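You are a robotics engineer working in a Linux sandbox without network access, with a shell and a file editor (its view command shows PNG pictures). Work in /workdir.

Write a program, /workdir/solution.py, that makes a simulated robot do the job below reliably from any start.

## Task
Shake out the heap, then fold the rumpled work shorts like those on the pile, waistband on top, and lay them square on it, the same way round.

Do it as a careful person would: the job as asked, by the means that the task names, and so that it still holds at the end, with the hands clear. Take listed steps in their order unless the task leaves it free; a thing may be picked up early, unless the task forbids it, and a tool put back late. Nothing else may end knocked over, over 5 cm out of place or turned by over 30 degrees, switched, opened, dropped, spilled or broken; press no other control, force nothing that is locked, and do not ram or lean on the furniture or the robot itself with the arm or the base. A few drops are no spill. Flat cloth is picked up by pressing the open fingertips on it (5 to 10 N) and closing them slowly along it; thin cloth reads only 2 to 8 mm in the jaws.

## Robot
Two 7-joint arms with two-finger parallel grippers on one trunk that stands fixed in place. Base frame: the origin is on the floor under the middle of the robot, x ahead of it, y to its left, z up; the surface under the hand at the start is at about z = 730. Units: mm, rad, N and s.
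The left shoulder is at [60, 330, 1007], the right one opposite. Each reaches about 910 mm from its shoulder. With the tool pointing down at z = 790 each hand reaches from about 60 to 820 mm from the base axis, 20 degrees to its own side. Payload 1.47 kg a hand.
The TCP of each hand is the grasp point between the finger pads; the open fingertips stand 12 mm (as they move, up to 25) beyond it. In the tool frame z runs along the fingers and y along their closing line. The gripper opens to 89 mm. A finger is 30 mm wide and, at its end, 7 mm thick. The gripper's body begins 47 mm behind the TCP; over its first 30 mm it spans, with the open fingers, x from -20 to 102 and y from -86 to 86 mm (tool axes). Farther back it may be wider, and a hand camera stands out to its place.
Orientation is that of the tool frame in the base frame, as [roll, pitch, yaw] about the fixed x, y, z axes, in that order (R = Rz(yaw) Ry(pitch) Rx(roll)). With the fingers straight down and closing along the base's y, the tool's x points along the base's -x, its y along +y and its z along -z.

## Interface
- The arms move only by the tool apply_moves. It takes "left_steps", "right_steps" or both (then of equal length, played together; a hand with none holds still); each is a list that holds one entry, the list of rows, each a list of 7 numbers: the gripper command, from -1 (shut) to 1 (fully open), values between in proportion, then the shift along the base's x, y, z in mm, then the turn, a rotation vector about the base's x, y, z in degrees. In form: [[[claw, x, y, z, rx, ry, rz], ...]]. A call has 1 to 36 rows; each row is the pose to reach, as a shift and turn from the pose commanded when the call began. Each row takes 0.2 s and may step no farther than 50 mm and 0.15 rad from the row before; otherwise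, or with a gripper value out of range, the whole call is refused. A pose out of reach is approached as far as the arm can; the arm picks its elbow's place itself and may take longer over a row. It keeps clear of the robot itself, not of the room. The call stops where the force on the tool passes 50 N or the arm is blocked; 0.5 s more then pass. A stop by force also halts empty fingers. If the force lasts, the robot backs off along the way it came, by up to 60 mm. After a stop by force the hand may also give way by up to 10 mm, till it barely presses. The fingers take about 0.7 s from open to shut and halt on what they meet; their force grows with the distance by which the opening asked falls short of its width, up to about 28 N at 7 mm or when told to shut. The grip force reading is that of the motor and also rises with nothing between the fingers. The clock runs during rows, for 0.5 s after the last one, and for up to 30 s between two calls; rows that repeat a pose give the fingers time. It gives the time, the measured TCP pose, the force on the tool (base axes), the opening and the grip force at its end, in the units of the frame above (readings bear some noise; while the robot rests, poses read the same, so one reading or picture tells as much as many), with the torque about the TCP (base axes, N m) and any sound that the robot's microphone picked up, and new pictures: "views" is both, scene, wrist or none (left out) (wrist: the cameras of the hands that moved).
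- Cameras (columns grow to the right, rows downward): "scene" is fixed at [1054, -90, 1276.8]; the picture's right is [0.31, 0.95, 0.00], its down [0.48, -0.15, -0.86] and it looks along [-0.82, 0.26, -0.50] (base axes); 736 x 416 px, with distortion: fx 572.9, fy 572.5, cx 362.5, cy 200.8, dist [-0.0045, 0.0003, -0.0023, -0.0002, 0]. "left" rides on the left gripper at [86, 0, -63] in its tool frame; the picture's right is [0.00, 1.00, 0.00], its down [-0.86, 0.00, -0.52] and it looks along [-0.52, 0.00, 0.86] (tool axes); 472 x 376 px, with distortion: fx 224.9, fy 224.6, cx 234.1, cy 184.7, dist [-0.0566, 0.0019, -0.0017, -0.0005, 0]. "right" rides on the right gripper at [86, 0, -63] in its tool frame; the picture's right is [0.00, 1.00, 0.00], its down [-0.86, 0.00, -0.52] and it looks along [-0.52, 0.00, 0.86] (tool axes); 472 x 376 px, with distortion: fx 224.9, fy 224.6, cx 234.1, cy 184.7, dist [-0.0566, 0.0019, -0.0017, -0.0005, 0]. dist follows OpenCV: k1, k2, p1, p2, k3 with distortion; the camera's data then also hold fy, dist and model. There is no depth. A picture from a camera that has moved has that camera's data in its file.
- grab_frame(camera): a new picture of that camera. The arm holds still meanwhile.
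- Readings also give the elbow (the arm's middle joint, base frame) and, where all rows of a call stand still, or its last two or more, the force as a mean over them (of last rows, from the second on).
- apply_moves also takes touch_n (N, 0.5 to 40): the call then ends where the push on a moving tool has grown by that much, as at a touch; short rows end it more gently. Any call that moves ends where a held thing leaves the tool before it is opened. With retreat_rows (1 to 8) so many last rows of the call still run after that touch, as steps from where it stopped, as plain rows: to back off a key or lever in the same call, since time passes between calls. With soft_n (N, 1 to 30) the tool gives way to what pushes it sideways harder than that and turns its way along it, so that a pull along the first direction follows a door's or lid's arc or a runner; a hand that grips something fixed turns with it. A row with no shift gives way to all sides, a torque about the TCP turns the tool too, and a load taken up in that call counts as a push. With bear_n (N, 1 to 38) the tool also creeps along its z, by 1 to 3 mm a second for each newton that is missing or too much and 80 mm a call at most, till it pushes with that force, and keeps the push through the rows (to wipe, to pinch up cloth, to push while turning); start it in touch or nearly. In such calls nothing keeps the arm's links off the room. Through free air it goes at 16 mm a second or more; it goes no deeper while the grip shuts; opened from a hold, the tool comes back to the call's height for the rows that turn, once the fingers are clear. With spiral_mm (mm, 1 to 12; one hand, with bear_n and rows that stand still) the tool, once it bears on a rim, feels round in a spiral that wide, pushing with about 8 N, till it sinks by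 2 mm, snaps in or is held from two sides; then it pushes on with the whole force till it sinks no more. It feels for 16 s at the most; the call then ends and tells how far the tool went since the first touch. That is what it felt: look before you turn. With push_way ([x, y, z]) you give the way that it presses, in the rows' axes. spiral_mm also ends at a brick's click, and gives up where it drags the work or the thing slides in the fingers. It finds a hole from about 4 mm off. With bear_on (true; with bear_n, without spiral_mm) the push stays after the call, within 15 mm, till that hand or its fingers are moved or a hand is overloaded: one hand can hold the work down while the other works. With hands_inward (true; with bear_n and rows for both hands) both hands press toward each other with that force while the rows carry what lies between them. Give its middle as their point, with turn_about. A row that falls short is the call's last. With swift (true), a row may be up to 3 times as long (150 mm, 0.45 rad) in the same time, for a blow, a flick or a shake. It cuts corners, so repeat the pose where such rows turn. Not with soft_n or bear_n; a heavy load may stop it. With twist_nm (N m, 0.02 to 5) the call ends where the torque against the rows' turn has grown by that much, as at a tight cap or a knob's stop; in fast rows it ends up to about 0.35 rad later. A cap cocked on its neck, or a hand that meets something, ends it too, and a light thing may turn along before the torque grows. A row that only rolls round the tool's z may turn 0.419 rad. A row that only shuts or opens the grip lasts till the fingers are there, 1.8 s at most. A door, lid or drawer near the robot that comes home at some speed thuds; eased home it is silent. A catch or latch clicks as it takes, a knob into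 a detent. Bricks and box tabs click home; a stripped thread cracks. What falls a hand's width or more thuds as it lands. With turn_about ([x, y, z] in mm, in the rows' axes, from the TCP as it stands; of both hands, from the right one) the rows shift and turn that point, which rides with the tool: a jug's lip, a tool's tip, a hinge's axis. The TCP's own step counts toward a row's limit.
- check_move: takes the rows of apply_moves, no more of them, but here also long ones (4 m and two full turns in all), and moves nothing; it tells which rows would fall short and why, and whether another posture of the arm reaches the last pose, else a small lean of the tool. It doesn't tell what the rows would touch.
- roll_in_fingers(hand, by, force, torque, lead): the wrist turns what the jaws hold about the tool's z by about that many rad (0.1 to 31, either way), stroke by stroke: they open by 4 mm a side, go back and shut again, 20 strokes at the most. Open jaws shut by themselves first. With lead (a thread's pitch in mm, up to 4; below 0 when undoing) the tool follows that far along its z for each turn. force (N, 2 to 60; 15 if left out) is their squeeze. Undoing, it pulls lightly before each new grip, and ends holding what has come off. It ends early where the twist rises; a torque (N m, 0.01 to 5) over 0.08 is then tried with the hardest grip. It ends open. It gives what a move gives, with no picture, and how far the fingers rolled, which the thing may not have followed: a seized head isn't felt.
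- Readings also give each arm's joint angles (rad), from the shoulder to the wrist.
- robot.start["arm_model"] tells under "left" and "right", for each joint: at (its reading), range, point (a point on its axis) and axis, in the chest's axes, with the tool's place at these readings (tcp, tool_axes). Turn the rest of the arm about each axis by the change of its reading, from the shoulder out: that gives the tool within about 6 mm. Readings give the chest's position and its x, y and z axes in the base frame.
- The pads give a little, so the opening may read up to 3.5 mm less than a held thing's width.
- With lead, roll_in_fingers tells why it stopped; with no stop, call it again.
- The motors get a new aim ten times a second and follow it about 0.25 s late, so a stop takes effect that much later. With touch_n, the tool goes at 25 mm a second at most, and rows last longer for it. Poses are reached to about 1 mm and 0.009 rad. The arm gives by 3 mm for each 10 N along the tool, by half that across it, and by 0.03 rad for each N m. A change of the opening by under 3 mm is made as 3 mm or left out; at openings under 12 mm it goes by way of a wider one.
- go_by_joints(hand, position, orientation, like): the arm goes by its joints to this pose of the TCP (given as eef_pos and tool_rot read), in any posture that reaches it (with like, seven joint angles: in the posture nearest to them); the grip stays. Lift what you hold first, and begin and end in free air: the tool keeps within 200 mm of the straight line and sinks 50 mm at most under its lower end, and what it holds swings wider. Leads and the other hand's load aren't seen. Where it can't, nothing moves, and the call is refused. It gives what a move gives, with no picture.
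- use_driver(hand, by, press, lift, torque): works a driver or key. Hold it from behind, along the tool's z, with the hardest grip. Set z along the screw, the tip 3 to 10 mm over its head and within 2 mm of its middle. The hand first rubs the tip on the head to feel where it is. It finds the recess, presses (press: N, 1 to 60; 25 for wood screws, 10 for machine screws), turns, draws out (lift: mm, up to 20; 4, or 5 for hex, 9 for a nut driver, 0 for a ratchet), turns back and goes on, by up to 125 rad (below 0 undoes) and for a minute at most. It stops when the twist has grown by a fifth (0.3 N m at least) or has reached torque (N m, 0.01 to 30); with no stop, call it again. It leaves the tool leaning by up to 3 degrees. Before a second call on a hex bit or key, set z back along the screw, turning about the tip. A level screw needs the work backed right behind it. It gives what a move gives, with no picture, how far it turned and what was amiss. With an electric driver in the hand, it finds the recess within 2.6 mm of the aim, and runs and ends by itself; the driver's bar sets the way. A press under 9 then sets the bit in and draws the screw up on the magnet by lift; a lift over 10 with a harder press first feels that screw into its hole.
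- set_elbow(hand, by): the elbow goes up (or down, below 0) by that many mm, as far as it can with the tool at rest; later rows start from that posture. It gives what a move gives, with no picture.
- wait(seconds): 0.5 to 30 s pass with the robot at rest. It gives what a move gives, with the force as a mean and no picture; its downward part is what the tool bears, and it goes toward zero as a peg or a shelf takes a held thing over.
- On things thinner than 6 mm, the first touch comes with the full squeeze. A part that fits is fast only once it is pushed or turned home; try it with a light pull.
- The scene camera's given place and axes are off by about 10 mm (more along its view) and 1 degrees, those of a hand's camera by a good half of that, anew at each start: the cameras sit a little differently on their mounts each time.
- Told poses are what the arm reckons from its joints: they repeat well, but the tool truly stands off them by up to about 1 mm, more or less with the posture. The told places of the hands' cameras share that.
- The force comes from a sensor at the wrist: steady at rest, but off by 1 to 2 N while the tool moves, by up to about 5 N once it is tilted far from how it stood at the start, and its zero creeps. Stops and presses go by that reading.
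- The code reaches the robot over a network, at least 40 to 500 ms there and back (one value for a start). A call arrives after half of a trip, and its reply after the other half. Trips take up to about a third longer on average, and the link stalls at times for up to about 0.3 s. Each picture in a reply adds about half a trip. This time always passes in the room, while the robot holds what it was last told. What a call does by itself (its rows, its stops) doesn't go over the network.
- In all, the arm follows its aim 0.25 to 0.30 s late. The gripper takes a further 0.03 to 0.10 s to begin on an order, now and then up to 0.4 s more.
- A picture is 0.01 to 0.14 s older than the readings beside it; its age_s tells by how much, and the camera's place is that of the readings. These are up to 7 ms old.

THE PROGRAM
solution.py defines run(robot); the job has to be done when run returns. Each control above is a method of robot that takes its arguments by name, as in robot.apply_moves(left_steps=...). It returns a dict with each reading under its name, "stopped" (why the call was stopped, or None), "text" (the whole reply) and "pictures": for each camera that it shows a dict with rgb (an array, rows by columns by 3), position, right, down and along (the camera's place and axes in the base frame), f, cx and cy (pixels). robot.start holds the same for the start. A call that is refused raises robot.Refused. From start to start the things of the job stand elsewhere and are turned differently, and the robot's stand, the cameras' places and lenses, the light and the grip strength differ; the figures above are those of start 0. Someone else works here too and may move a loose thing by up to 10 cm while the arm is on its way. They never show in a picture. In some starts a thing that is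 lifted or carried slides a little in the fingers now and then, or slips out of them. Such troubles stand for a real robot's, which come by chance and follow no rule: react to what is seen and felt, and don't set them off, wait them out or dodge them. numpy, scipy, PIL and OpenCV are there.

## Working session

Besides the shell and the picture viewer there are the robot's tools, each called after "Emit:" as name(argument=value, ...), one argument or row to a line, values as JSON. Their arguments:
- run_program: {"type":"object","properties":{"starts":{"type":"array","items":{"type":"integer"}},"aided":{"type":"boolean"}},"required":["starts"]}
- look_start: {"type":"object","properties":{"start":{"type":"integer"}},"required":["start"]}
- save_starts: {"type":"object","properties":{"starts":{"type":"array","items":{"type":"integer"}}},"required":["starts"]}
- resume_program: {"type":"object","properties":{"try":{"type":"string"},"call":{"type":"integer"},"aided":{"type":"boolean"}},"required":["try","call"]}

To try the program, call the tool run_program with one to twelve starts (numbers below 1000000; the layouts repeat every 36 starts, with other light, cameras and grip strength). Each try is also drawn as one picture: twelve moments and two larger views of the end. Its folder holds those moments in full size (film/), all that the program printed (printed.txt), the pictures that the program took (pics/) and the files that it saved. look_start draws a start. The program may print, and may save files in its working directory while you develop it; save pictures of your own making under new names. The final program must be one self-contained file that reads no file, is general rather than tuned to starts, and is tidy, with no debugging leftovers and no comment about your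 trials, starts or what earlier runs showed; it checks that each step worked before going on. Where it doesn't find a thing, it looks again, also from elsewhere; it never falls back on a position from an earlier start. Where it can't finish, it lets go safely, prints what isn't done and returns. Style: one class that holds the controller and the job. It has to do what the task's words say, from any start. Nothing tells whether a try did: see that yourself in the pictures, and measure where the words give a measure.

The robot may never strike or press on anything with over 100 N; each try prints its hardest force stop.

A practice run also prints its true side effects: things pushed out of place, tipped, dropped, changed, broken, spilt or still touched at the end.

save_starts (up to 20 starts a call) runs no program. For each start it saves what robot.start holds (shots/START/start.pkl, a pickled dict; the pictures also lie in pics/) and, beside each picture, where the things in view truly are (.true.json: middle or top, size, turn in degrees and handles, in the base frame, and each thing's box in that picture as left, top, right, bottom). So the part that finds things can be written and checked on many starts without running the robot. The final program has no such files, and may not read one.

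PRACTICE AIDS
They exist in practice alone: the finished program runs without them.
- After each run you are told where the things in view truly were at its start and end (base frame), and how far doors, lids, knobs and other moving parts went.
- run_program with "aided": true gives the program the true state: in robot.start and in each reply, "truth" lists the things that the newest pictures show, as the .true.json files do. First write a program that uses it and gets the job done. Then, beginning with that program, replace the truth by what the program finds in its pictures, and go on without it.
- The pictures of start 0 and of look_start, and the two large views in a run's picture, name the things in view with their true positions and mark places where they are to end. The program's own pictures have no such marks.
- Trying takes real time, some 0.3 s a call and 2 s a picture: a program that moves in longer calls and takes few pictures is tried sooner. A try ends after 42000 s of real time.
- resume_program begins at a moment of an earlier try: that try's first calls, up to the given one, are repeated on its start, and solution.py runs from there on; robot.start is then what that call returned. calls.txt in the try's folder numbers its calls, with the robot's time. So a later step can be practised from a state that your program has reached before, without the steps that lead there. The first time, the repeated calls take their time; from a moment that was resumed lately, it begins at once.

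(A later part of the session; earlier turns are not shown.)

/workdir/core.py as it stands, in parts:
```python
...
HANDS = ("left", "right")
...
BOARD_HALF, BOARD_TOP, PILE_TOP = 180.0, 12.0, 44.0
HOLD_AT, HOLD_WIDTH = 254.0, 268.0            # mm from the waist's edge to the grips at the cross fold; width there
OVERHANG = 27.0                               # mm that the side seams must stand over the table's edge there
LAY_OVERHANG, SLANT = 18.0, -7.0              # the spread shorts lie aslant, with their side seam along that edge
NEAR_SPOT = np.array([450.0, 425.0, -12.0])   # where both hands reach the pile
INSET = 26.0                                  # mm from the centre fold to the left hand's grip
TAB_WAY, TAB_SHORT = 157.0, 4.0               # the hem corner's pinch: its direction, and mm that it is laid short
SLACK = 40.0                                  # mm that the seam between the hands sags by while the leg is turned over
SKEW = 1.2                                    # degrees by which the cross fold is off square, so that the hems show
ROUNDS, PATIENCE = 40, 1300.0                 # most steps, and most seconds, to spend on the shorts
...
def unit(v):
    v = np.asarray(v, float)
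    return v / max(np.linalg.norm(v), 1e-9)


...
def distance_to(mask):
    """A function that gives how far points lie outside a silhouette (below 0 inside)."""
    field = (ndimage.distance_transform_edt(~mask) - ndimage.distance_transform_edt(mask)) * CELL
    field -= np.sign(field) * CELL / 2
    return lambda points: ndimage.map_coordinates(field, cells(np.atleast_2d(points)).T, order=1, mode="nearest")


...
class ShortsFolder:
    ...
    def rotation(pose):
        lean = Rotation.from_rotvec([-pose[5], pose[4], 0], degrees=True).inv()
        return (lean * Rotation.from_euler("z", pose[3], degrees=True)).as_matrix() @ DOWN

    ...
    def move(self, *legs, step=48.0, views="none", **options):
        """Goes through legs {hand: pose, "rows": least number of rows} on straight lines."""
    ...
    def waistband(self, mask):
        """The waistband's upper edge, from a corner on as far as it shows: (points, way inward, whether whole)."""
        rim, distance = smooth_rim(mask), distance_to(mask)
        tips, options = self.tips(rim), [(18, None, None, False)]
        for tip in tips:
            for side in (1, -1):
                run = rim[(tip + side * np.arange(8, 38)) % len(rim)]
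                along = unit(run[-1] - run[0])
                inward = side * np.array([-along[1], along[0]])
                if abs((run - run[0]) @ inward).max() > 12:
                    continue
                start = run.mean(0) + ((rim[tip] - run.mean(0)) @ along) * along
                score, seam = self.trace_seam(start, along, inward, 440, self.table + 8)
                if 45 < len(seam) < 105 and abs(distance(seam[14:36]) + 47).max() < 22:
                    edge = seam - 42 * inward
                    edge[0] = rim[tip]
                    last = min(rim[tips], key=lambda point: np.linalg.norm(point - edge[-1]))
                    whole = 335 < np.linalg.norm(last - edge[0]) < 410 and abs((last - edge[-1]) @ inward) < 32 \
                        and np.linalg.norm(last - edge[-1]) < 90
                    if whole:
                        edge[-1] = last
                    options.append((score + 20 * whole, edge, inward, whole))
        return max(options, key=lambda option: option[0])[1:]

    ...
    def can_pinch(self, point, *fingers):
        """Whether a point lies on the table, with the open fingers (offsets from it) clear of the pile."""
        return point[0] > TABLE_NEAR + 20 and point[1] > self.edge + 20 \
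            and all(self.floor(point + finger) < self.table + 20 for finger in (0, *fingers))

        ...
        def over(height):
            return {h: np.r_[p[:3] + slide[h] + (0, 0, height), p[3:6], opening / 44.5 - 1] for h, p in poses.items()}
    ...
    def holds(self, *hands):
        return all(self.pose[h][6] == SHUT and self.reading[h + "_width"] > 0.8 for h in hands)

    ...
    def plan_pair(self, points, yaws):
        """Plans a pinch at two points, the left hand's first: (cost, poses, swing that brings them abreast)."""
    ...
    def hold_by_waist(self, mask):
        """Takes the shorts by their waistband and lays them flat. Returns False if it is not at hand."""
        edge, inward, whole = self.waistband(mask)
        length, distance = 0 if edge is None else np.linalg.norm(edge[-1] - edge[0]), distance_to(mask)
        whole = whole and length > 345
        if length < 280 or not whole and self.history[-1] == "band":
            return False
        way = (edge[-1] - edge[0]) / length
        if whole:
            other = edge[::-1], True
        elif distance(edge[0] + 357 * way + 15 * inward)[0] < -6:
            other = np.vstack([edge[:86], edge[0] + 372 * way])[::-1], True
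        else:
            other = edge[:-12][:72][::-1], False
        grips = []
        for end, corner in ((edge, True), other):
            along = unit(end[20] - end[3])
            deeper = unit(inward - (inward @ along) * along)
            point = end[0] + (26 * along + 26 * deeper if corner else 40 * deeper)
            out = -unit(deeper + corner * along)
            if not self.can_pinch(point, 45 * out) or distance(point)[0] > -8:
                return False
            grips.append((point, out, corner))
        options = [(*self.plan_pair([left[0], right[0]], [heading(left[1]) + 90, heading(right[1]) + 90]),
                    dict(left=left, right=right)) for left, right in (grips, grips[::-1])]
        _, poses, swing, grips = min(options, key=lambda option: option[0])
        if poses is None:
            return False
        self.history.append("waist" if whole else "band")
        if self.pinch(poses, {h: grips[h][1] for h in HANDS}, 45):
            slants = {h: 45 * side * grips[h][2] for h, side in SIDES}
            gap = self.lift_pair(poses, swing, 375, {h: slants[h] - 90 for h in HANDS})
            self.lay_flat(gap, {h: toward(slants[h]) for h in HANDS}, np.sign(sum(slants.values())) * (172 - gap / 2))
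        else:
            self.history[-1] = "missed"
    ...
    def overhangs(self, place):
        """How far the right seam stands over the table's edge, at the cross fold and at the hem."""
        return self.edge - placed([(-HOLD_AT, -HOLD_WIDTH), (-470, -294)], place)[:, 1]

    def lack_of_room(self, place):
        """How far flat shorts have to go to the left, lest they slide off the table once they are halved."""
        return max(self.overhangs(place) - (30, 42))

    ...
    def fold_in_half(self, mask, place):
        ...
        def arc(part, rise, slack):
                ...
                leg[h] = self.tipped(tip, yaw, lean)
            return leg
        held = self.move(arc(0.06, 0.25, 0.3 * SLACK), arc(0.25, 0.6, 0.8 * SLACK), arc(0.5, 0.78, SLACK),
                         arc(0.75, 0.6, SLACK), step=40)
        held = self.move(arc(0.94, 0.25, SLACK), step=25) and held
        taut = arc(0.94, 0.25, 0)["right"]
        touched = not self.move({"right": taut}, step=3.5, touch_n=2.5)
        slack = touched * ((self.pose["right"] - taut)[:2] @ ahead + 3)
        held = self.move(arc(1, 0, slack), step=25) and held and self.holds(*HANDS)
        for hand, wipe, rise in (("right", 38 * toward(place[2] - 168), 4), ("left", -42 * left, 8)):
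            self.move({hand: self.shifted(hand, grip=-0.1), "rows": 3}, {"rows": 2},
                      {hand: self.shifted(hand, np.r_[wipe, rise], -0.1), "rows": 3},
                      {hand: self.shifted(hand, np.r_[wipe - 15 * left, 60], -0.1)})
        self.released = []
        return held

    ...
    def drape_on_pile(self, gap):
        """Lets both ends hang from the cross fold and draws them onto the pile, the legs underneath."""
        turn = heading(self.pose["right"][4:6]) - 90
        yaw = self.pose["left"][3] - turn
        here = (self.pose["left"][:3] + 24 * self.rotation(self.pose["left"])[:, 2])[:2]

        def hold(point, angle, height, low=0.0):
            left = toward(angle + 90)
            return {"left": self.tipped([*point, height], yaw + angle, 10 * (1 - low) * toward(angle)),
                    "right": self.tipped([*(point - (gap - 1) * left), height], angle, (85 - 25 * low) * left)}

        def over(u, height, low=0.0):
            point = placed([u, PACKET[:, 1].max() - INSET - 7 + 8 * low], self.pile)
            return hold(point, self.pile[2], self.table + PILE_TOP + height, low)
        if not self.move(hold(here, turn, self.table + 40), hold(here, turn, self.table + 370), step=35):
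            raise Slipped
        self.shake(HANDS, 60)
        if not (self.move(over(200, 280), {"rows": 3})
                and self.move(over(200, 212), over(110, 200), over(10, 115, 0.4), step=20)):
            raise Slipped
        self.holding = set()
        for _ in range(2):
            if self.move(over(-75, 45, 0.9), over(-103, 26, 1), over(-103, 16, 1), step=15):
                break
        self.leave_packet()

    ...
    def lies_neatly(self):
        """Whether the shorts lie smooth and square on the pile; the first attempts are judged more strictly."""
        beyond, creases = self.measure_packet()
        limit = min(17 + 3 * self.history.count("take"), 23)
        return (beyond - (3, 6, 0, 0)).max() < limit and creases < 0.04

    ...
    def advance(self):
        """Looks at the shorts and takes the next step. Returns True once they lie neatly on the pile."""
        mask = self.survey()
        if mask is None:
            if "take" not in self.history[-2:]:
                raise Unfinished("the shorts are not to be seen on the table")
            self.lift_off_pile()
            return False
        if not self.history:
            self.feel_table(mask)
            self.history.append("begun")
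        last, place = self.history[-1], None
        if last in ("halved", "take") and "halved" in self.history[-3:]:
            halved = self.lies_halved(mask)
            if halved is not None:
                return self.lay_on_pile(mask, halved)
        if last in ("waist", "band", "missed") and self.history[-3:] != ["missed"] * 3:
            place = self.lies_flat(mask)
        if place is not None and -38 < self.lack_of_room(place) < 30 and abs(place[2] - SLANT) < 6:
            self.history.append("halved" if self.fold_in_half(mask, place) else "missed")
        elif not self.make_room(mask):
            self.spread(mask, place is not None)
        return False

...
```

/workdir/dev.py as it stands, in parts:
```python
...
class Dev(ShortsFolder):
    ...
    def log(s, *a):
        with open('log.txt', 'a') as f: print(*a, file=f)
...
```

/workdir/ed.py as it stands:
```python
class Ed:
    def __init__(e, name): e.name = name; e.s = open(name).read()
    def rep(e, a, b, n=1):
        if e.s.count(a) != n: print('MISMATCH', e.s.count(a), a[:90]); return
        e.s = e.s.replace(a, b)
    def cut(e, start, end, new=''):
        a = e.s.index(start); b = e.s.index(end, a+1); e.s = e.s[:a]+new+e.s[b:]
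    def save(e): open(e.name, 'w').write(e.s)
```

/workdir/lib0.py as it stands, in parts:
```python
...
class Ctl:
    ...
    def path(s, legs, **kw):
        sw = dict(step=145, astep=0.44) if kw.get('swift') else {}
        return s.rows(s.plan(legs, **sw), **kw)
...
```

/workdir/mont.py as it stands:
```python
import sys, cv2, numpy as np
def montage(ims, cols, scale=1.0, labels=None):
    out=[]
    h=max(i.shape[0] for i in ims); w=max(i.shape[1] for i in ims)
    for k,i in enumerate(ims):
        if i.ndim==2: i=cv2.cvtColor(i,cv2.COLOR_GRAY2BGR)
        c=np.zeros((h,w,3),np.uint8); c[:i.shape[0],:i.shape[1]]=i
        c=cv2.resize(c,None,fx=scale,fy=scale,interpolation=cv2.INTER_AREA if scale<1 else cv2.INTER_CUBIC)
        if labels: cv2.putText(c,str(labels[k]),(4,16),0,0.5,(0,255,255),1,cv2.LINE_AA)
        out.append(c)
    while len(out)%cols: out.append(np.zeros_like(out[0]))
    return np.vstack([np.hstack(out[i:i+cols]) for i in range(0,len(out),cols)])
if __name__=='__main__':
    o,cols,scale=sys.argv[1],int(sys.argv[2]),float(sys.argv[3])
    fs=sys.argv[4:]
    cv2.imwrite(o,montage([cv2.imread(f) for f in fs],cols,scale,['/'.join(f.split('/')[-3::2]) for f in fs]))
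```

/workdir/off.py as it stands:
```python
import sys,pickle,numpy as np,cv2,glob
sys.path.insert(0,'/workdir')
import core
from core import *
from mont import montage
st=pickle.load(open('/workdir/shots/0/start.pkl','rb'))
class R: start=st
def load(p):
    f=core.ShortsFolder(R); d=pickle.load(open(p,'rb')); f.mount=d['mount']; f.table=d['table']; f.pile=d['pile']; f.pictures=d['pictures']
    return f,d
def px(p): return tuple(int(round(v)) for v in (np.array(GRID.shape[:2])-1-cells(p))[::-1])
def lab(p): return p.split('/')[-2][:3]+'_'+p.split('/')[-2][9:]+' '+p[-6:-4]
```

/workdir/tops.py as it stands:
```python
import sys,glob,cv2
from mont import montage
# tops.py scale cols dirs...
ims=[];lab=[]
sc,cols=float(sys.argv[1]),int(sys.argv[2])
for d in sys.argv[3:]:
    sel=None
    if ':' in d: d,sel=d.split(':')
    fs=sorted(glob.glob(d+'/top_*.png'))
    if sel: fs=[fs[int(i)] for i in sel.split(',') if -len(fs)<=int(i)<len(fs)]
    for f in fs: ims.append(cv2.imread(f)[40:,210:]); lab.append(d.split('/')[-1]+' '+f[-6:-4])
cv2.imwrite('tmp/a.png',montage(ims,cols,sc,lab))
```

View /workdir/tmp/a.png

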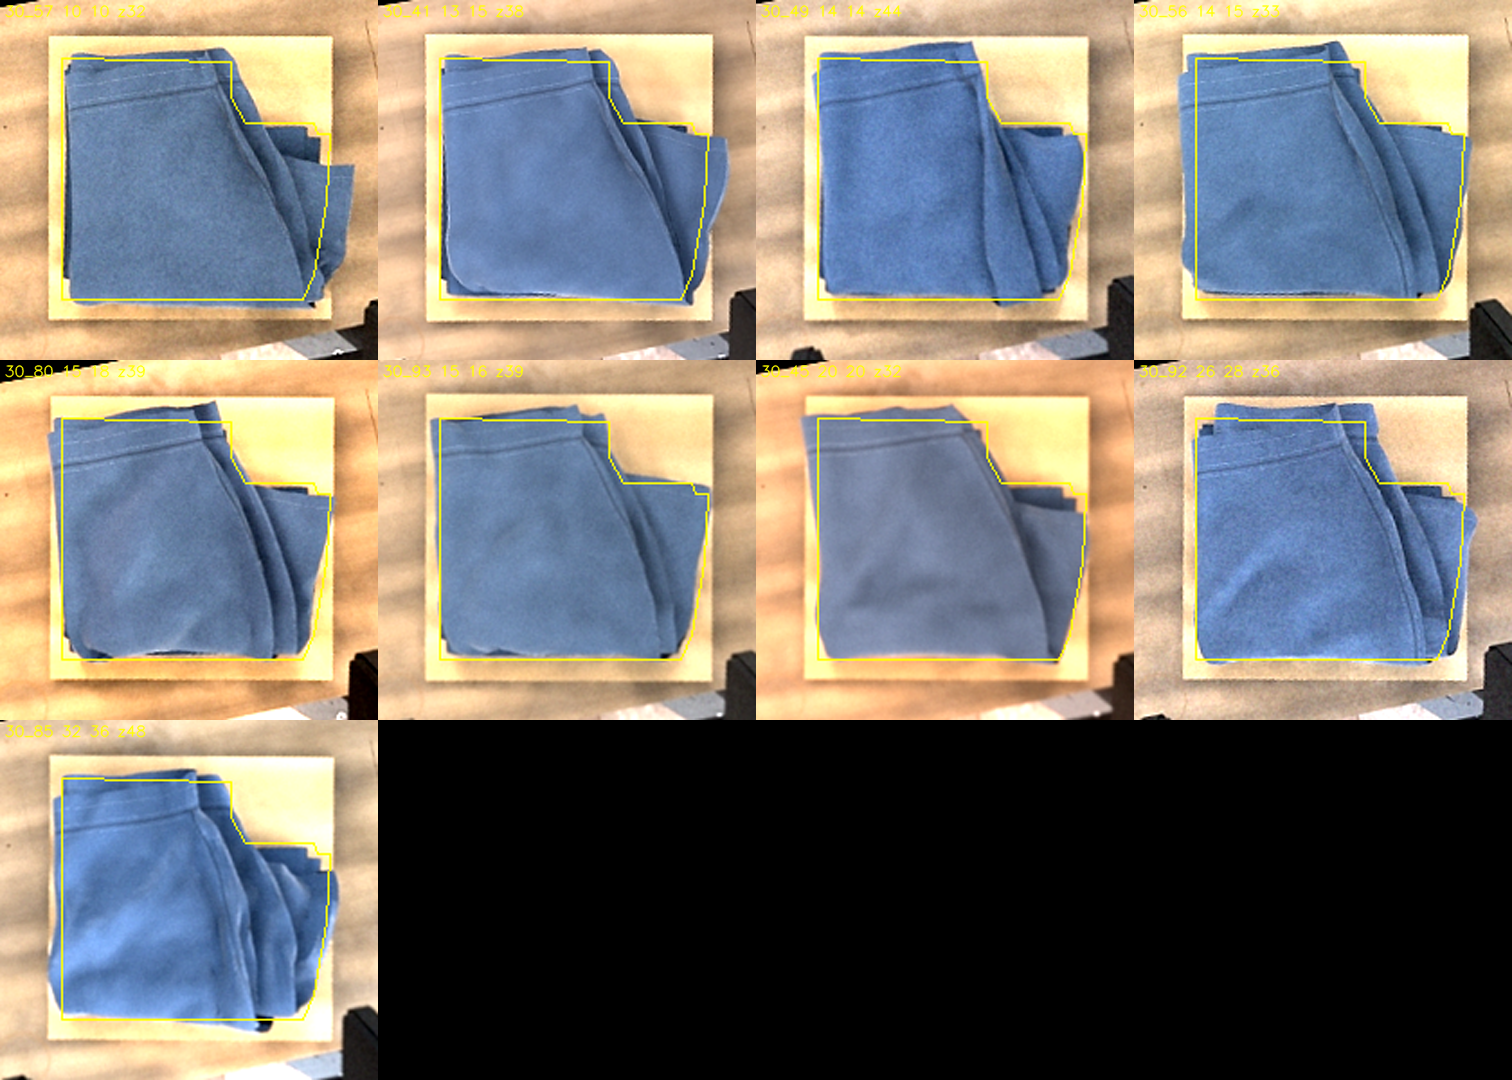

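```bash
cd /workdir; cat > tmp/halfeval2.py <<'EOF'
import sys,glob,re,ast,numpy as np
for run in sys.argv[1:]:
  for d in sorted(glob.glob('runs/%s_start*'%run)):
    L=[l for l in open(d+'/log.txt').read().split('\n') if not l.startswith('   true')]
    var=next((l[11:] for l in L if l.startswith('== variant')),'')
    for i,l in enumerate(L):
        if not l.startswith('== fold ['): continue
        flat=next(x for x in L[i::-1] if x.startswith('== flat fit')); half=next((x for x in L[i:] if x.startswith('== half fit')),None)
        if not half: continue
        pl=ast.literal_eval(flat[12:flat.index(']')+1]); pl2=[float(x) for x in half[13:half.index(']')].split()]
        calls=[x for x in L[i+1:i+18] if x.startswith('#')]
        P=[re.findall(r' [lr](\[[^]]*\]) F(\[[^]]*\]) w(-?[\d.]+)',x) for x in calls]
        P=[[(np.array(ast.literal_eval(p)),np.array(ast.literal_eval(f)),float(w)) for p,f,w in x] for x in P]
        k=max(j for j,x in enumerate(calls) if 'bear_n' in x); j=next(j for j,x in enumerate(calls) if 'touch_n' in x)
        out=[d[5:8],d[14:],var,'flat',np.round(pl).astype(int),'->',np.round(np.array(pl2)-pl).astype(int),'w',P[k+1][0][2],P[k+1][1][2],'Fmid',P[j-2][1][1][0],P[j-1][1][1][0],'stretch',P[j][0][0][0]-P[j-1][1][0][0],P[j][0][1][0],'end F',P[j+1][0][1][0],P[j+1][1][1],'w',P[j+1][1][2]]
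        if '([[' in flat and '([[' in half:
            tr=lambda x:np.array(ast.literal_eval(x[x.index('([['):])[0],float)
            a,b=tr(flat),tr(half); back=a[1,1]>a[0,1]; o=[1,0,2,3] if back else [0,1,3,2]
            out+=['B' if back else 'F','| dlowwaist',(b[o[3]]-a[o[3]]).astype(int)[:2],'top-low waist',(b[o[2]]-b[o[3]]).astype(int),'hem',(b[o[0]]-b[o[1]]).astype(int)]
        print(*out)
EOF
python3 tmp/halfeval2.py 030; python3 tmp/half.py 030 halved
```

```text
030 41 50 4 flat [734 135  -6] -> [ 17 -47  -7] w 3.2 2.9 Fmid 0.4 0.4 stretch -49 0.9 end F -0.7 [ 0.  -0.8  2.1] w 2.9 B | dlowwaist [ -2 -32] top-low waist [ 0  6 25] hem [21  8 24]
030 45 50 -6 flat [742 144  -7] -> [ 2 -6 -2] w 2.9 3.2 Fmid 0.0 -0.2 stretch -49 0.9 end F 0.1 [-0.2  1.   4.5] w 3.2 F | dlowwaist [0 0] top-low waist [-15  15  22] hem [15  5 15]
030 49 30 4 flat [737 144  -7] -> [ -4 -21  -1] w 4.0 3.6 Fmid 0.2 1.0 stretch -12 2.2 end F -3.9 [3.4 0.4 4.3] w 3.1 B | dlowwaist [-4 -1] top-low waist [ -3 -10  19] hem [13 59 36]
030 56 50 4 flat [730 133  -8] -> [ 4 -8 -2] w 3.2 7.6 Fmid 0.2 0.4 stretch -49 1.1 end F -1.5 [1.  0.6 0.4] w 8.3 B | dlowwaist [0 0] top-low waist [-8  5 18] hem [20 21  8]
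030 57 30 -6 flat [737 139  -6] -> [ 16 -52  -7] w 3.6 2.7 Fmid 0.5 0.5 stretch -29 1.4 end F -0.2 [0.7 0.6 0.6] w 3.3 B | dlowwaist [ -3 -41] top-low waist [-2 10 25] hem [ 4 -4 28]
030 80 50 -6 flat [737 152  -7] -> [ 4 -4 -2] w 2.4 3.1 Fmid 0.5 0.2 stretch -49 0.7 end F 0.0 [-0.6 -1.3 10.6] w 2.8 B | dlowwaist [ 0 -1] top-low waist [-19  19  -6] hem [ 0 17 10]
030 85 30 4 flat [736 134  -7] -> [-5 -1 -1] w 2.9 8.4 Fmid 0.1 0.2 stretch -27 1.4 end F -0.6 [0.4 0.8 0.4] w 8.4 B | dlowwaist [-2 -1] top-low waist [-12  15  15] hem [ 6 17 45]
030 92 50 4 flat [729 133  -9] -> [ 2  0 -1] w 2.4 2.4 Fmid 0.3 -0.2 stretch -50 0.6 end F -0.5 [-0.4  0.7  4. ] w 2.4 B | dlowwaist [ 0 -1] top-low waist [-9  6  6] hem [ 8 16 17]
030 93 30 -6 flat [735 144  -6] -> [2 6 0] w 2.8 2.8 Fmid 0.5 0.0 stretch -30 0.9 end F 0.3 [ 0.8  0.1 -0.3] w 2.8 F | dlowwaist [0 0] top-low waist [ 3 20 12] hem [20 13 20]
```

View /workdir/tmp/a.png

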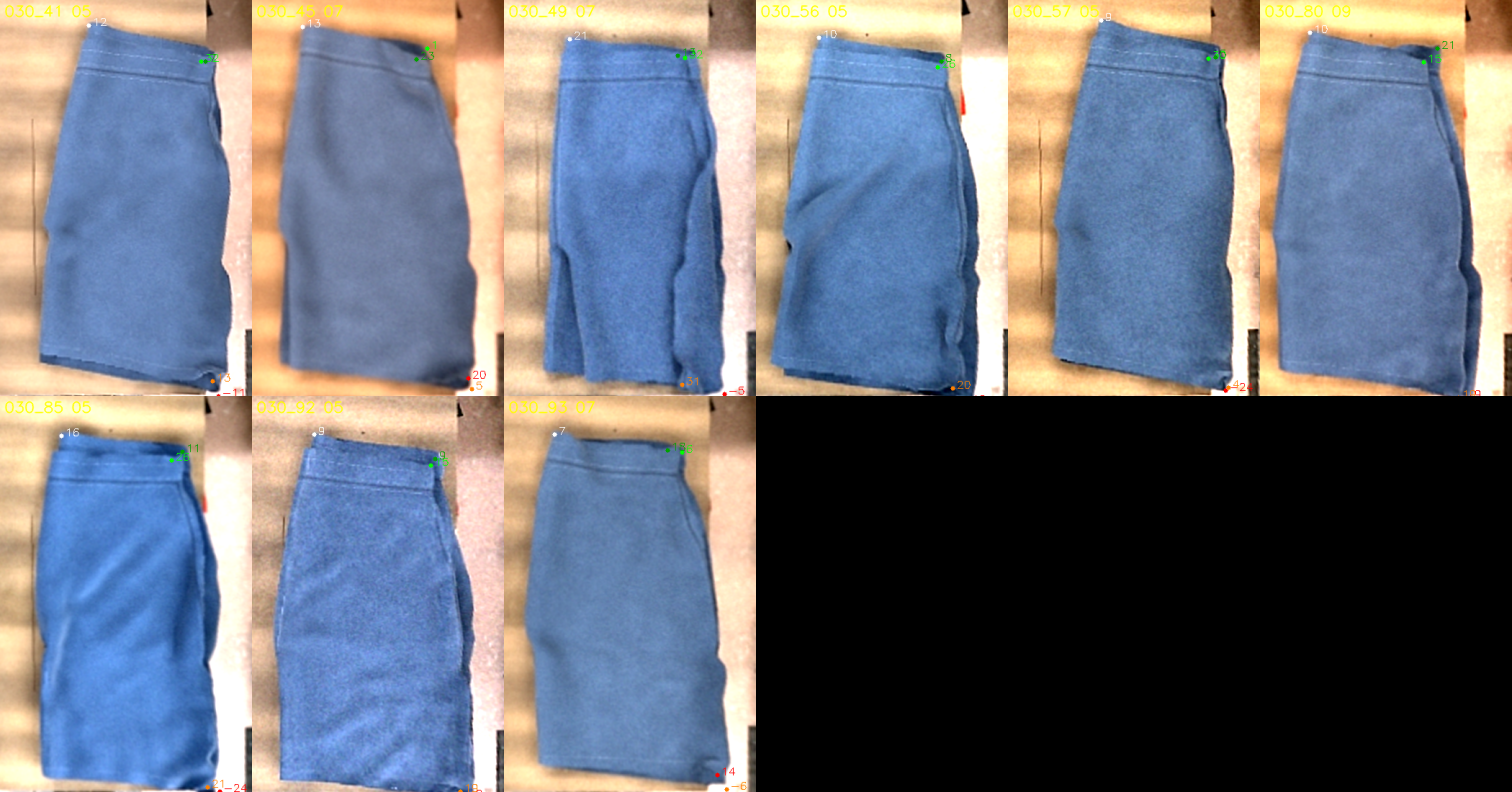

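```bash
cd /workdir; python3 tops.py 0.5 8 runs/030_start44 runs/030_start61 runs/030_start65 runs/030_start80; grep -h "== flat fit\|== band\|== gap" runs/030_start44/log.txt runs/030_start61/log.txt runs/030_start65/log.txt runs/030_start80/log.txt | cut -c1-200
```

```text
== gap 564
== gap 571
== band 341 True
== band [[671, 397, 754, -38, 0, 0, -1], [693, 135, 757, 75, 9, 34, -1]]
== gap 262
== flat fit [724.9, 131.5, -7.2] [23. 21.] [ 3.2 27.7 59. ] False ([[213, -2, 747], [285, 472, 748], [737, 316, 735], [673, 38, 736], [730, 137, 731]], 761.0, 0.87)
== band 304 False
== gap 564
== band 344 False
== band [[706, 352, 754, -45, 0, 0, -1], [701, 82, 757, 83, 4, 30, -1]]
== gap 271
== gap 564
== band 381 False
== band [[614, 213, 754, -81, 0, 0, -1], [411, -28, 754, -3, 0, 0, -1]]
== gap 337
== flat fit [736.1, 125.6, -3.7] [46. 58.] [  8.5  82.1 216.1] False ([[664, -2, 731], [278, 427, 746], [748, 312, 739], [701, -49, 758], [730, 125, 733]], 766.0, 0.67)
== band 368 True
== gap 334
== flat fit [740.5, 131.3, -4.5] [37. 46.] [  6.   86.6 202.7] False ([[623, -16, 732], [286, 444, 746], [749, 312, 739], [702, -43, 751], [737, 130, 732]], 765.0, 0.69)
== band 204 False
== gap 536
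== band 200 False
== gap 570
== band 320 False
== band [[665, 136, 754, -108, 0, 0, -1], [430, 66, 754, 22, 0, 0, -1]]
== gap 283
== flat fit [723.7, 211.2, 1.8] [-12.  20.] [ 31.7 109.9 137.7] False ([[674, 415, 731], [353, 344, 738], [330, -3, 741], [651, 43, 739], [514, -18, 735]], 789.0, 0.66)
== band 370 True
== gap 314
== flat fit [744.3, 94.6, -15.0] [22. -9.] [13.  37.5 54.5] False ([[345, 436, 739], [268, -58, 737], [697, -23, 756], [741, 257, 736], [737, 103, 732]], 773.0, 0.79)
== gap 564
== band 332 False
== band [[714, 337, 754, -43, 0, 0, -1], [706, 67, 757, 78, 5, 24, -1]]
== gap 274
== flat fit [739.8, 182.8, -5.0] [-15.  -8.] [ 3.9 12.6 31.5] True ([[279, 473, 737], [247, -48, 734], [717, -2, 738], [714, 329, 735], [739, 184, 732]], 760.0, 0.9)
== band 332 False
== gap 564
== gap 566
== gap 564
== band 344 False
== band [[643, 435, 754, -35, 0, 0, -1], [674, 167, 757, 76, 9, 34, -1]]
== gap 272
== flat fit [725.4, 132.7, -8.0] [19. 15.] [ 3.5 21.3 47.4] False ([[217, -16, 750], [307, 457, 760], [745, 317, 740], [680, 12, 731], [732, 132, 732]], 769.0, 0.88)
== band 328 False
== gap 564
== band 366 True
== gap 364
== flat fit [736.9, 151.5, -7.4] [4. 2.] [ 2.2  5.1 16.9] True ([[231, -74, 740], [314, 487, 750], [750, 332, 743], [713, -35, 751], [733, 148, 732]], 768.0, 0.94)
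```

View /workdir/tmp/a.png

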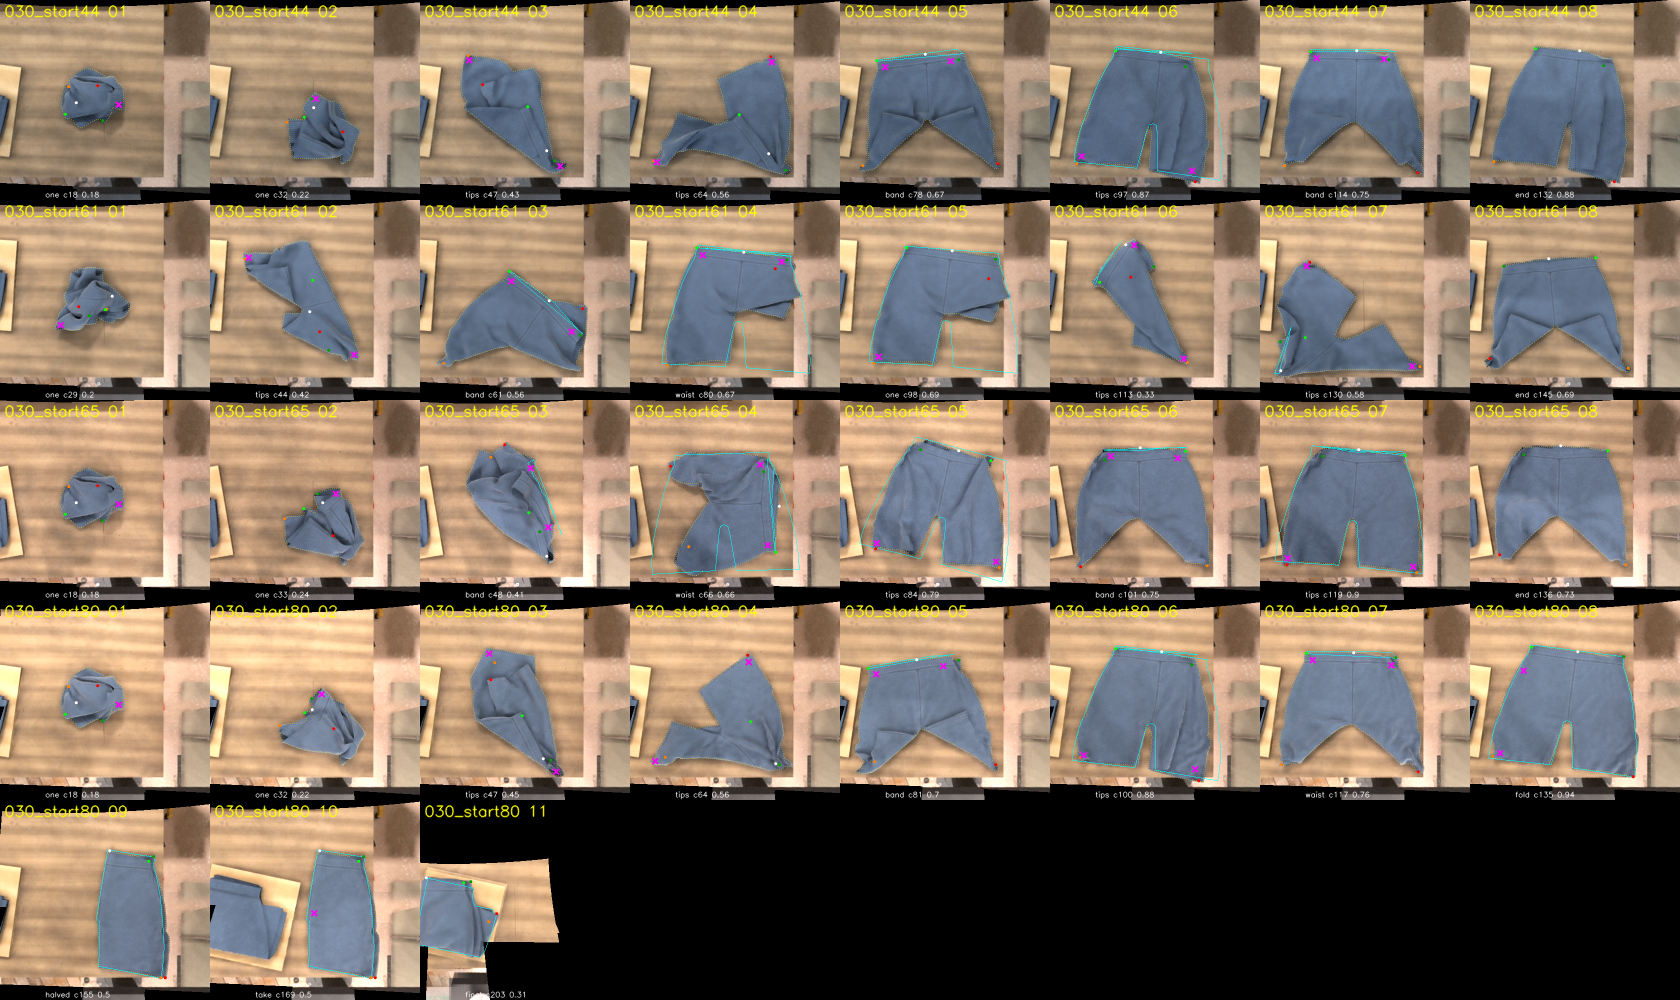

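```bash
cd /workdir; cat > tmp/bands.py <<'EOF'
import sys,glob,re,ast,numpy as np
rows=[]
for run in sys.argv[1:]:
  for d in sorted(glob.glob('runs/%s_start*'%run)):
    L=[l for l in open(d+'/log.txt').read().split('\n')]
    for i,l in enumerate(L):
        if not (l.startswith('== waist [') or l.startswith('== band [')): continue
        b=next((x for x in L[i::-1] if re.match(r'== band \d',x)),None)
        prev=next(x for x in L[i::-1] if x.startswith('== saved')).split(' call')[0].split()[-1]
        j=next((j for j in range(i+1,len(L)) if L[j].startswith('== saved')),None)
        if j is None or not b: continue
        seg=L[i:j]; gap=next((x[7:] for x in seg if x.startswith('== gap')),'-')
        calls=[x for x in seg if x.startswith('#')]; ks=[k for k,x in enumerate(calls[:8]) if 'bear_n' in x]
        w=re.findall(r' w(-?[\d.]+)/',calls[ks[-1]+1]) if ks and ks[-1]+1<len(calls) else ''
        k=next((k for k in range(j+1,len(L)) if L[k].startswith('== saved')),len(L))
        ff=next((x for x in L[j:k] if x.startswith('== flat fit')),'')
        m=re.search(r'\] \[([^]]*)\] \[([^]]*)\] (True|False)',ff); tw=''
        if '([[' in ff:
            t=ast.literal_eval(ff[ff.index('([['):]); c=np.array(t[0]); tw='waist %d open %.2f'%(np.linalg.norm(c[2]-c[3]),t[2])
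        rows.append((int(b.split()[2]),'%s_%s'%(d[5:8],d[14:]),l.split()[1],b.split()[3],'after',prev,'gap',gap,'/'.join(w),m and (m[2],m[3]),tw))
for r in sorted(rows,key=lambda r:r[0]):
    if r[0]<362: print(*r)
print(sum(r[0]>=362 for r in rows), sum(r[0]>=362 and bool(r[9]) and r[9][1]=='True' for r in rows))
EOF
python3 tmp/bands.py 025 026 028 029 030
```

```text
281 025_24 band False after band gap 226 3.7/3.1 ('20.8 61.  83.3', 'False') waist 259 open 0.82
316 025_24 band False after tips gap 254 3.7/2.8 ('16.1 55.3 79.2', 'False') waist 272 open 0.83
316 028_49 band False after tips gap 262 3.6/4.0 (' 2.5 25.8 57.7', 'False') waist 293 open 0.89
320 030_65 band False after one gap 283 2.4/8.0 (' 31.7 109.9 137.7', 'False') waist 324 open 0.66
324 025_15 band False after band gap 266 3.6/3.2 (' 5.6 42.8 58.6', 'False') waist 282 open 0.85
324 025_19 band False after tips gap 267 3.6/10.9 (' 4.1 39.6 60.7', 'False') waist 308 open 0.88
327 026_65 band False after tips gap 284 4.4/6.5 (' 2.6  8.8 24.7', 'True') waist 323 open 0.86
332 025_19 band False after band gap 270 3.3/2.6 ('17.6 65.5 74.5', 'False') waist 291 open 0.79
332 030_65 band False after tips gap 274 4.8/11.2 (' 3.9 12.6 31.5', 'True') waist 331 open 0.90
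336 026_64 band False after tips gap 355 3.5/3.2 ('1.3 5.3 9.1', 'True') waist 385 open 0.96
336 030_45 band False after one gap 369 4.0/4.0 (' 26.   76.9 168.9', 'False') waist 291 open 0.59
340 025_15 band False after tips gap 277 3.6/3.2 ('10.8 47.2 54.6', 'False') waist 304 open 0.88
340 026_41 band False after tips gap 323 3.5/6.7 (' 40.1 110.7 133.9', 'False') waist 154 open 0.60
341 030_44 band True after tips gap 262 3.2/3.6 (' 3.2 27.7 59. ', 'False') waist 285 open 0.87
344 030_80 band False after tips gap 272 3.1/3.1 (' 3.5 21.3 47.4', 'False') waist 311 open 0.88
358 026_62 waist True after tips gap 332 4.0/3.1 (' 1.3  4.5 11.9', 'True') waist 358 open 0.96
358 028_48 band False after tips gap 269 3.3/3.6 (' 6.4 35.6 71.6', 'False') waist 274 open 0.85
359 025_17 waist True after band gap 330 3.5/4.5 (' 1.9 11.3 33.6', 'True') waist 353 open 0.96
360 025_16 waist True after tips gap 328 4.0/6.5 (' 2.4 10.4 24.3', 'True') waist 348 open 0.91
360 025_19 waist True after turn gap 323 4.3/4.3 (' 28.8  82.7 106. ', 'False') waist 295 open 0.57
361 030_45 waist True after tips gap 321 3.6/4.8 (' 2.3  6.5 19.2', 'True') waist 347 open 0.94
52 38
```

```bash
cd /workdir; cat tmp/sharp.py; python3 tmp/sharp.py 030_44_05 030_44_07 030_65_06 030_80_05 030_80_07 030_65_08 030_44_06 030_65_07
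```

```text
# sharp.py 026_65_06 ... : sharp rectified views
import sys; sys.path.insert(0,'/workdir')
from off import *
ims=[]
for n in sys.argv[1:]:
    r,s,k=n.split('_'); f,d=load('runs/%s_start%s/top_%s.pkl'%(r,s,k))
    X,Y=np.meshgrid(np.arange(820,200,-1.),np.arange(540,-150,-1.),indexing='ij'); P=np.dstack([X,Y,np.full(X.shape,738.)])
    tot=0;W=0
    for pic in d['pictures']:
        u,v=f.project(pic,P); c=cv2.remap(pic['rgb'].astype(np.float32),u,v,cv2.INTER_CUBIC); sh=cv2.remap(f.clear_of_fingers(pic),u,v,cv2.INTER_NEAREST)>0
        w=sh*(1e-9+ndimage.distance_transform_edt(sh)**4); tot=tot+c*w[...,None]; W=W+w
    im=tot/np.maximum(W,1e-12)[...,None]; g=np.median(im[200:300,350:400]); im=np.ascontiguousarray(np.clip((im-g)*2.6+130,0,255).astype(np.uint8)[...,::-1])
    t=d['truth']
    if t:
        for q,col in zip(t['own_corners']+[t['neck']],[(0,0,255),(0,128,255),(0,255,0),(0,160,0),(255,255,255)]):
            cv2.circle(im,(int(540-q[1]),int(820-q[0])),3,col,-1); cv2.putText(im,'%d'%(q[2]-730),(int(545-q[1]),int(820-q[0])),0,.5,col,1)
    ims.append(im)
c=2 if len(ims)<=4 else 3 if len(ims)<=6 else 4
cv2.imwrite('tmp/a.png',montage(ims,c,2.1/c,sys.argv[1:]))
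```

View /workdir/tmp/a.png

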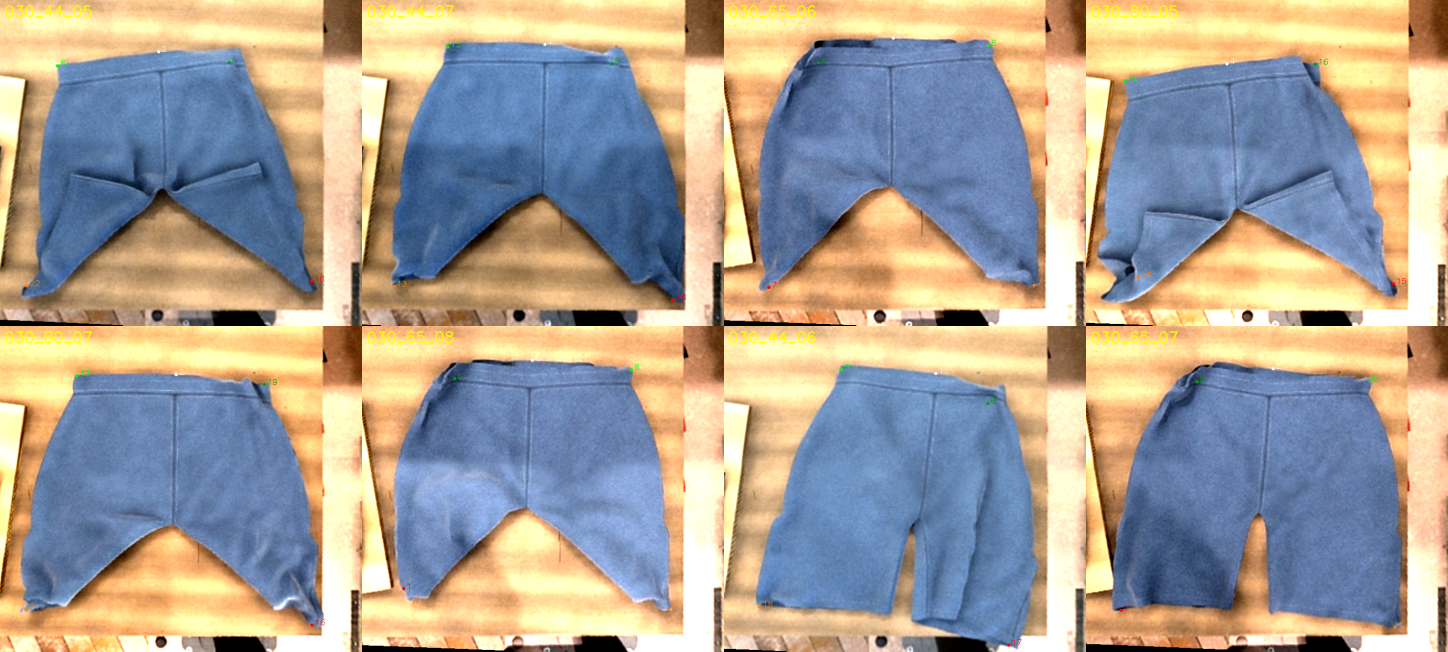

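```bash
cd /workdir; cat > tmp/e31.py <<'EOF'
import sys; sys.path.insert(0,'/workdir')
from ed import Ed
e=Ed('core.py')
e.rep('HOLD_AT, HOLD_WIDTH = 254.0, 268.0','HOLD_AT, HOLD_WIDTH = 247.0, 266.0')
e.rep('LAY_OVERHANG, SLANT = 18.0, -7.0','LAY_OVERHANG, SLANT = 23.0, -7.0')
e.rep('TAB_WAY, TAB_SHORT = 157.0, 4.0               #','TAB_WAY, TAB_SHORT = 157.0, -6.0              #')
e.rep('SLACK = 40.0 ','SLACK = 50.0 ')
e.rep('SKEW = 1.2 ','SKEW = 0.5 ')
e.rep('self.overhangs(place) - (30, 42)','self.overhangs(place) - (35, 46)')
e.rep('-38 < self.lack_of_room(place) < 30','-43 < self.lack_of_room(place) < 25')
e.rep('whole = 335 < np.linalg.norm','whole = 322 < np.linalg.norm')
e.cut('''        edge, inward, whole = self.waistband(mask)
''','''        options = [(*self.plan_pair(''','''        edge, inward, whole = self.waistband(mask)
        length, distance = 0 if edge is None else np.linalg.norm(edge[-1] - edge[0]), distance_to(mask)
        if length < 280:
            return False
        way = (edge[-1] - edge[0]) / length
        hidden = not (whole and length > 345) and distance(edge[0] + 357 * way + 15 * inward)[0] < -6
        whole = length > 322 and not hidden
        if whole:
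            other = edge[::-1], True
        elif self.history[-1] == "band":
            return False
        elif hidden:
            other = np.vstack([edge[:86], edge[0] + 372 * way])[::-1], True
        else:
            other = edge[:-12][:72][::-1], False
        grips = []
        for end, corner in ((edge, True), other):
            along = unit(end[20] - end[3])
            deeper = unit(inward - (inward @ along) * along)
            points = end[0] + np.array([(26, 26), (34, 30), (44, 34)] if corner else [(0, 40)]) @ [along, deeper]
            point, out = points[np.argmin(np.maximum(distance(points), -14))], -unit(deeper + corner * along)
            if not self.can_pinch(point, 45 * out) or distance(point)[0] > -8:
                return False
            grips.append((point, out, corner))
''')
e.rep('''held = self.move(arc(1, 0, slack), step=25) and held and self.holds(*HANDS)''','''held = self.move(arc(1, 0, slack), step=25) and held and slack < 12 and self.holds(*HANDS)''')
e.rep("PACKET[:, 1].max() - INSET - 7 + 8 * low","PACKET[:, 1].max() - INSET - 10 + 8 * low")
e.rep("over(-75, 45, 0.9), over(-103, 26, 1), over(-103, 16, 1)","over(-77, 45, 0.9), over(-105, 26, 1), over(-105, 16, 1)")
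e.rep("limit = min(17 + 3 * self.history.count(\"take\"), 23)","limit = min(12 + 4 * self.history.count(\"take\"), 23)")
e.save()
EOF
python3 tmp/e31.py
cat > tmp/wtest.py <<'EOF'
import sys; sys.path.insert(0,'/workdir')
from off import *
import warnings; warnings.simplefilter('ignore')
ims=[];lb=[]
for p in [p for r in sys.argv[1:] for p in sorted(glob.glob('runs/%s_*/top_*.pkl'%r))]:
    f,d=load(p)
    if d['mask'] is None or d['tag'] not in ('band','waist','tips','one','end') or not d['truth'] or d['truth']['lies_open']<.3: continue
    f.edge=-81; h=d['history']; f.history=list(h if d['tag']=='end' else h[:-1]); got=[]
    if f.history[-1]=='begun': continue
    f.pinch=lambda poses,*a,**k:(got.append(poses),False)[1]
    class H(list):
        def __setitem__(s,i,v): pass
    f.history=H(f.history); r=f.hold_by_waist(d['mask']); new=f.history[-1] if r else '-'
    old=d['tag'] if d['tag'] in('band','waist') else '-'
    if new!=old and not (h[-2]=='waist' and old=='-') :
        print(lab(p),old,new,h[-3:]); im=cv2.imread(p[:-3]+'png')
        for q in (got[0].values() if got else ()): cv2.circle(im,px(q[:2]+24*f.rotation(q)[:2,2]),5,(0,0,255),2)
        ims.append(im[60:,180:]); lb.append(lab(p)+' '+old+'>'+new)
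cv2.imwrite('tmp/a.png',montage(ims,5,.75,lb))
EOF
python3 tmp/wtest.py 026 028 029 030
```

```text
026_41 03 - waist ['one', 'one', 'tips']
026_65 05 band waist ['tips', 'tips', 'band']
026_65 06 - waist ['tips', 'band', 'tips']
026_65 07 band waist ['band', 'tips', 'band']
026_65 08 - waist ['band', 'tips', 'band']
026_69 04 waist - ['one', 'tips', 'waist']
028_43 04 waist - ['one', 'tips', 'waist']
028_48 03 band waist ['one', 'tips', 'band']
028_49 06 band waist ['band', 'tips', 'band']
028_49 07 - waist ['band', 'tips', 'band']
028_70 07 - waist ['tips', 'tips', 'tips']
029_61 09 - band ['halved', 'take', 'one']
030_44 05 band waist ['tips', 'tips', 'band']
030_44 07 band waist ['band', 'tips', 'band']
030_61 08 - waist ['one', 'tips', 'tips']
030_65 06 band waist ['waist', 'tips', 'band']
030_65 07 - waist ['tips', 'band', 'tips']
030_65 08 - waist ['tips', 'band', 'tips']
030_80 05 band waist ['tips', 'tips', 'band']
030_80 06 - waist ['tips', 'band', 'tips']
```

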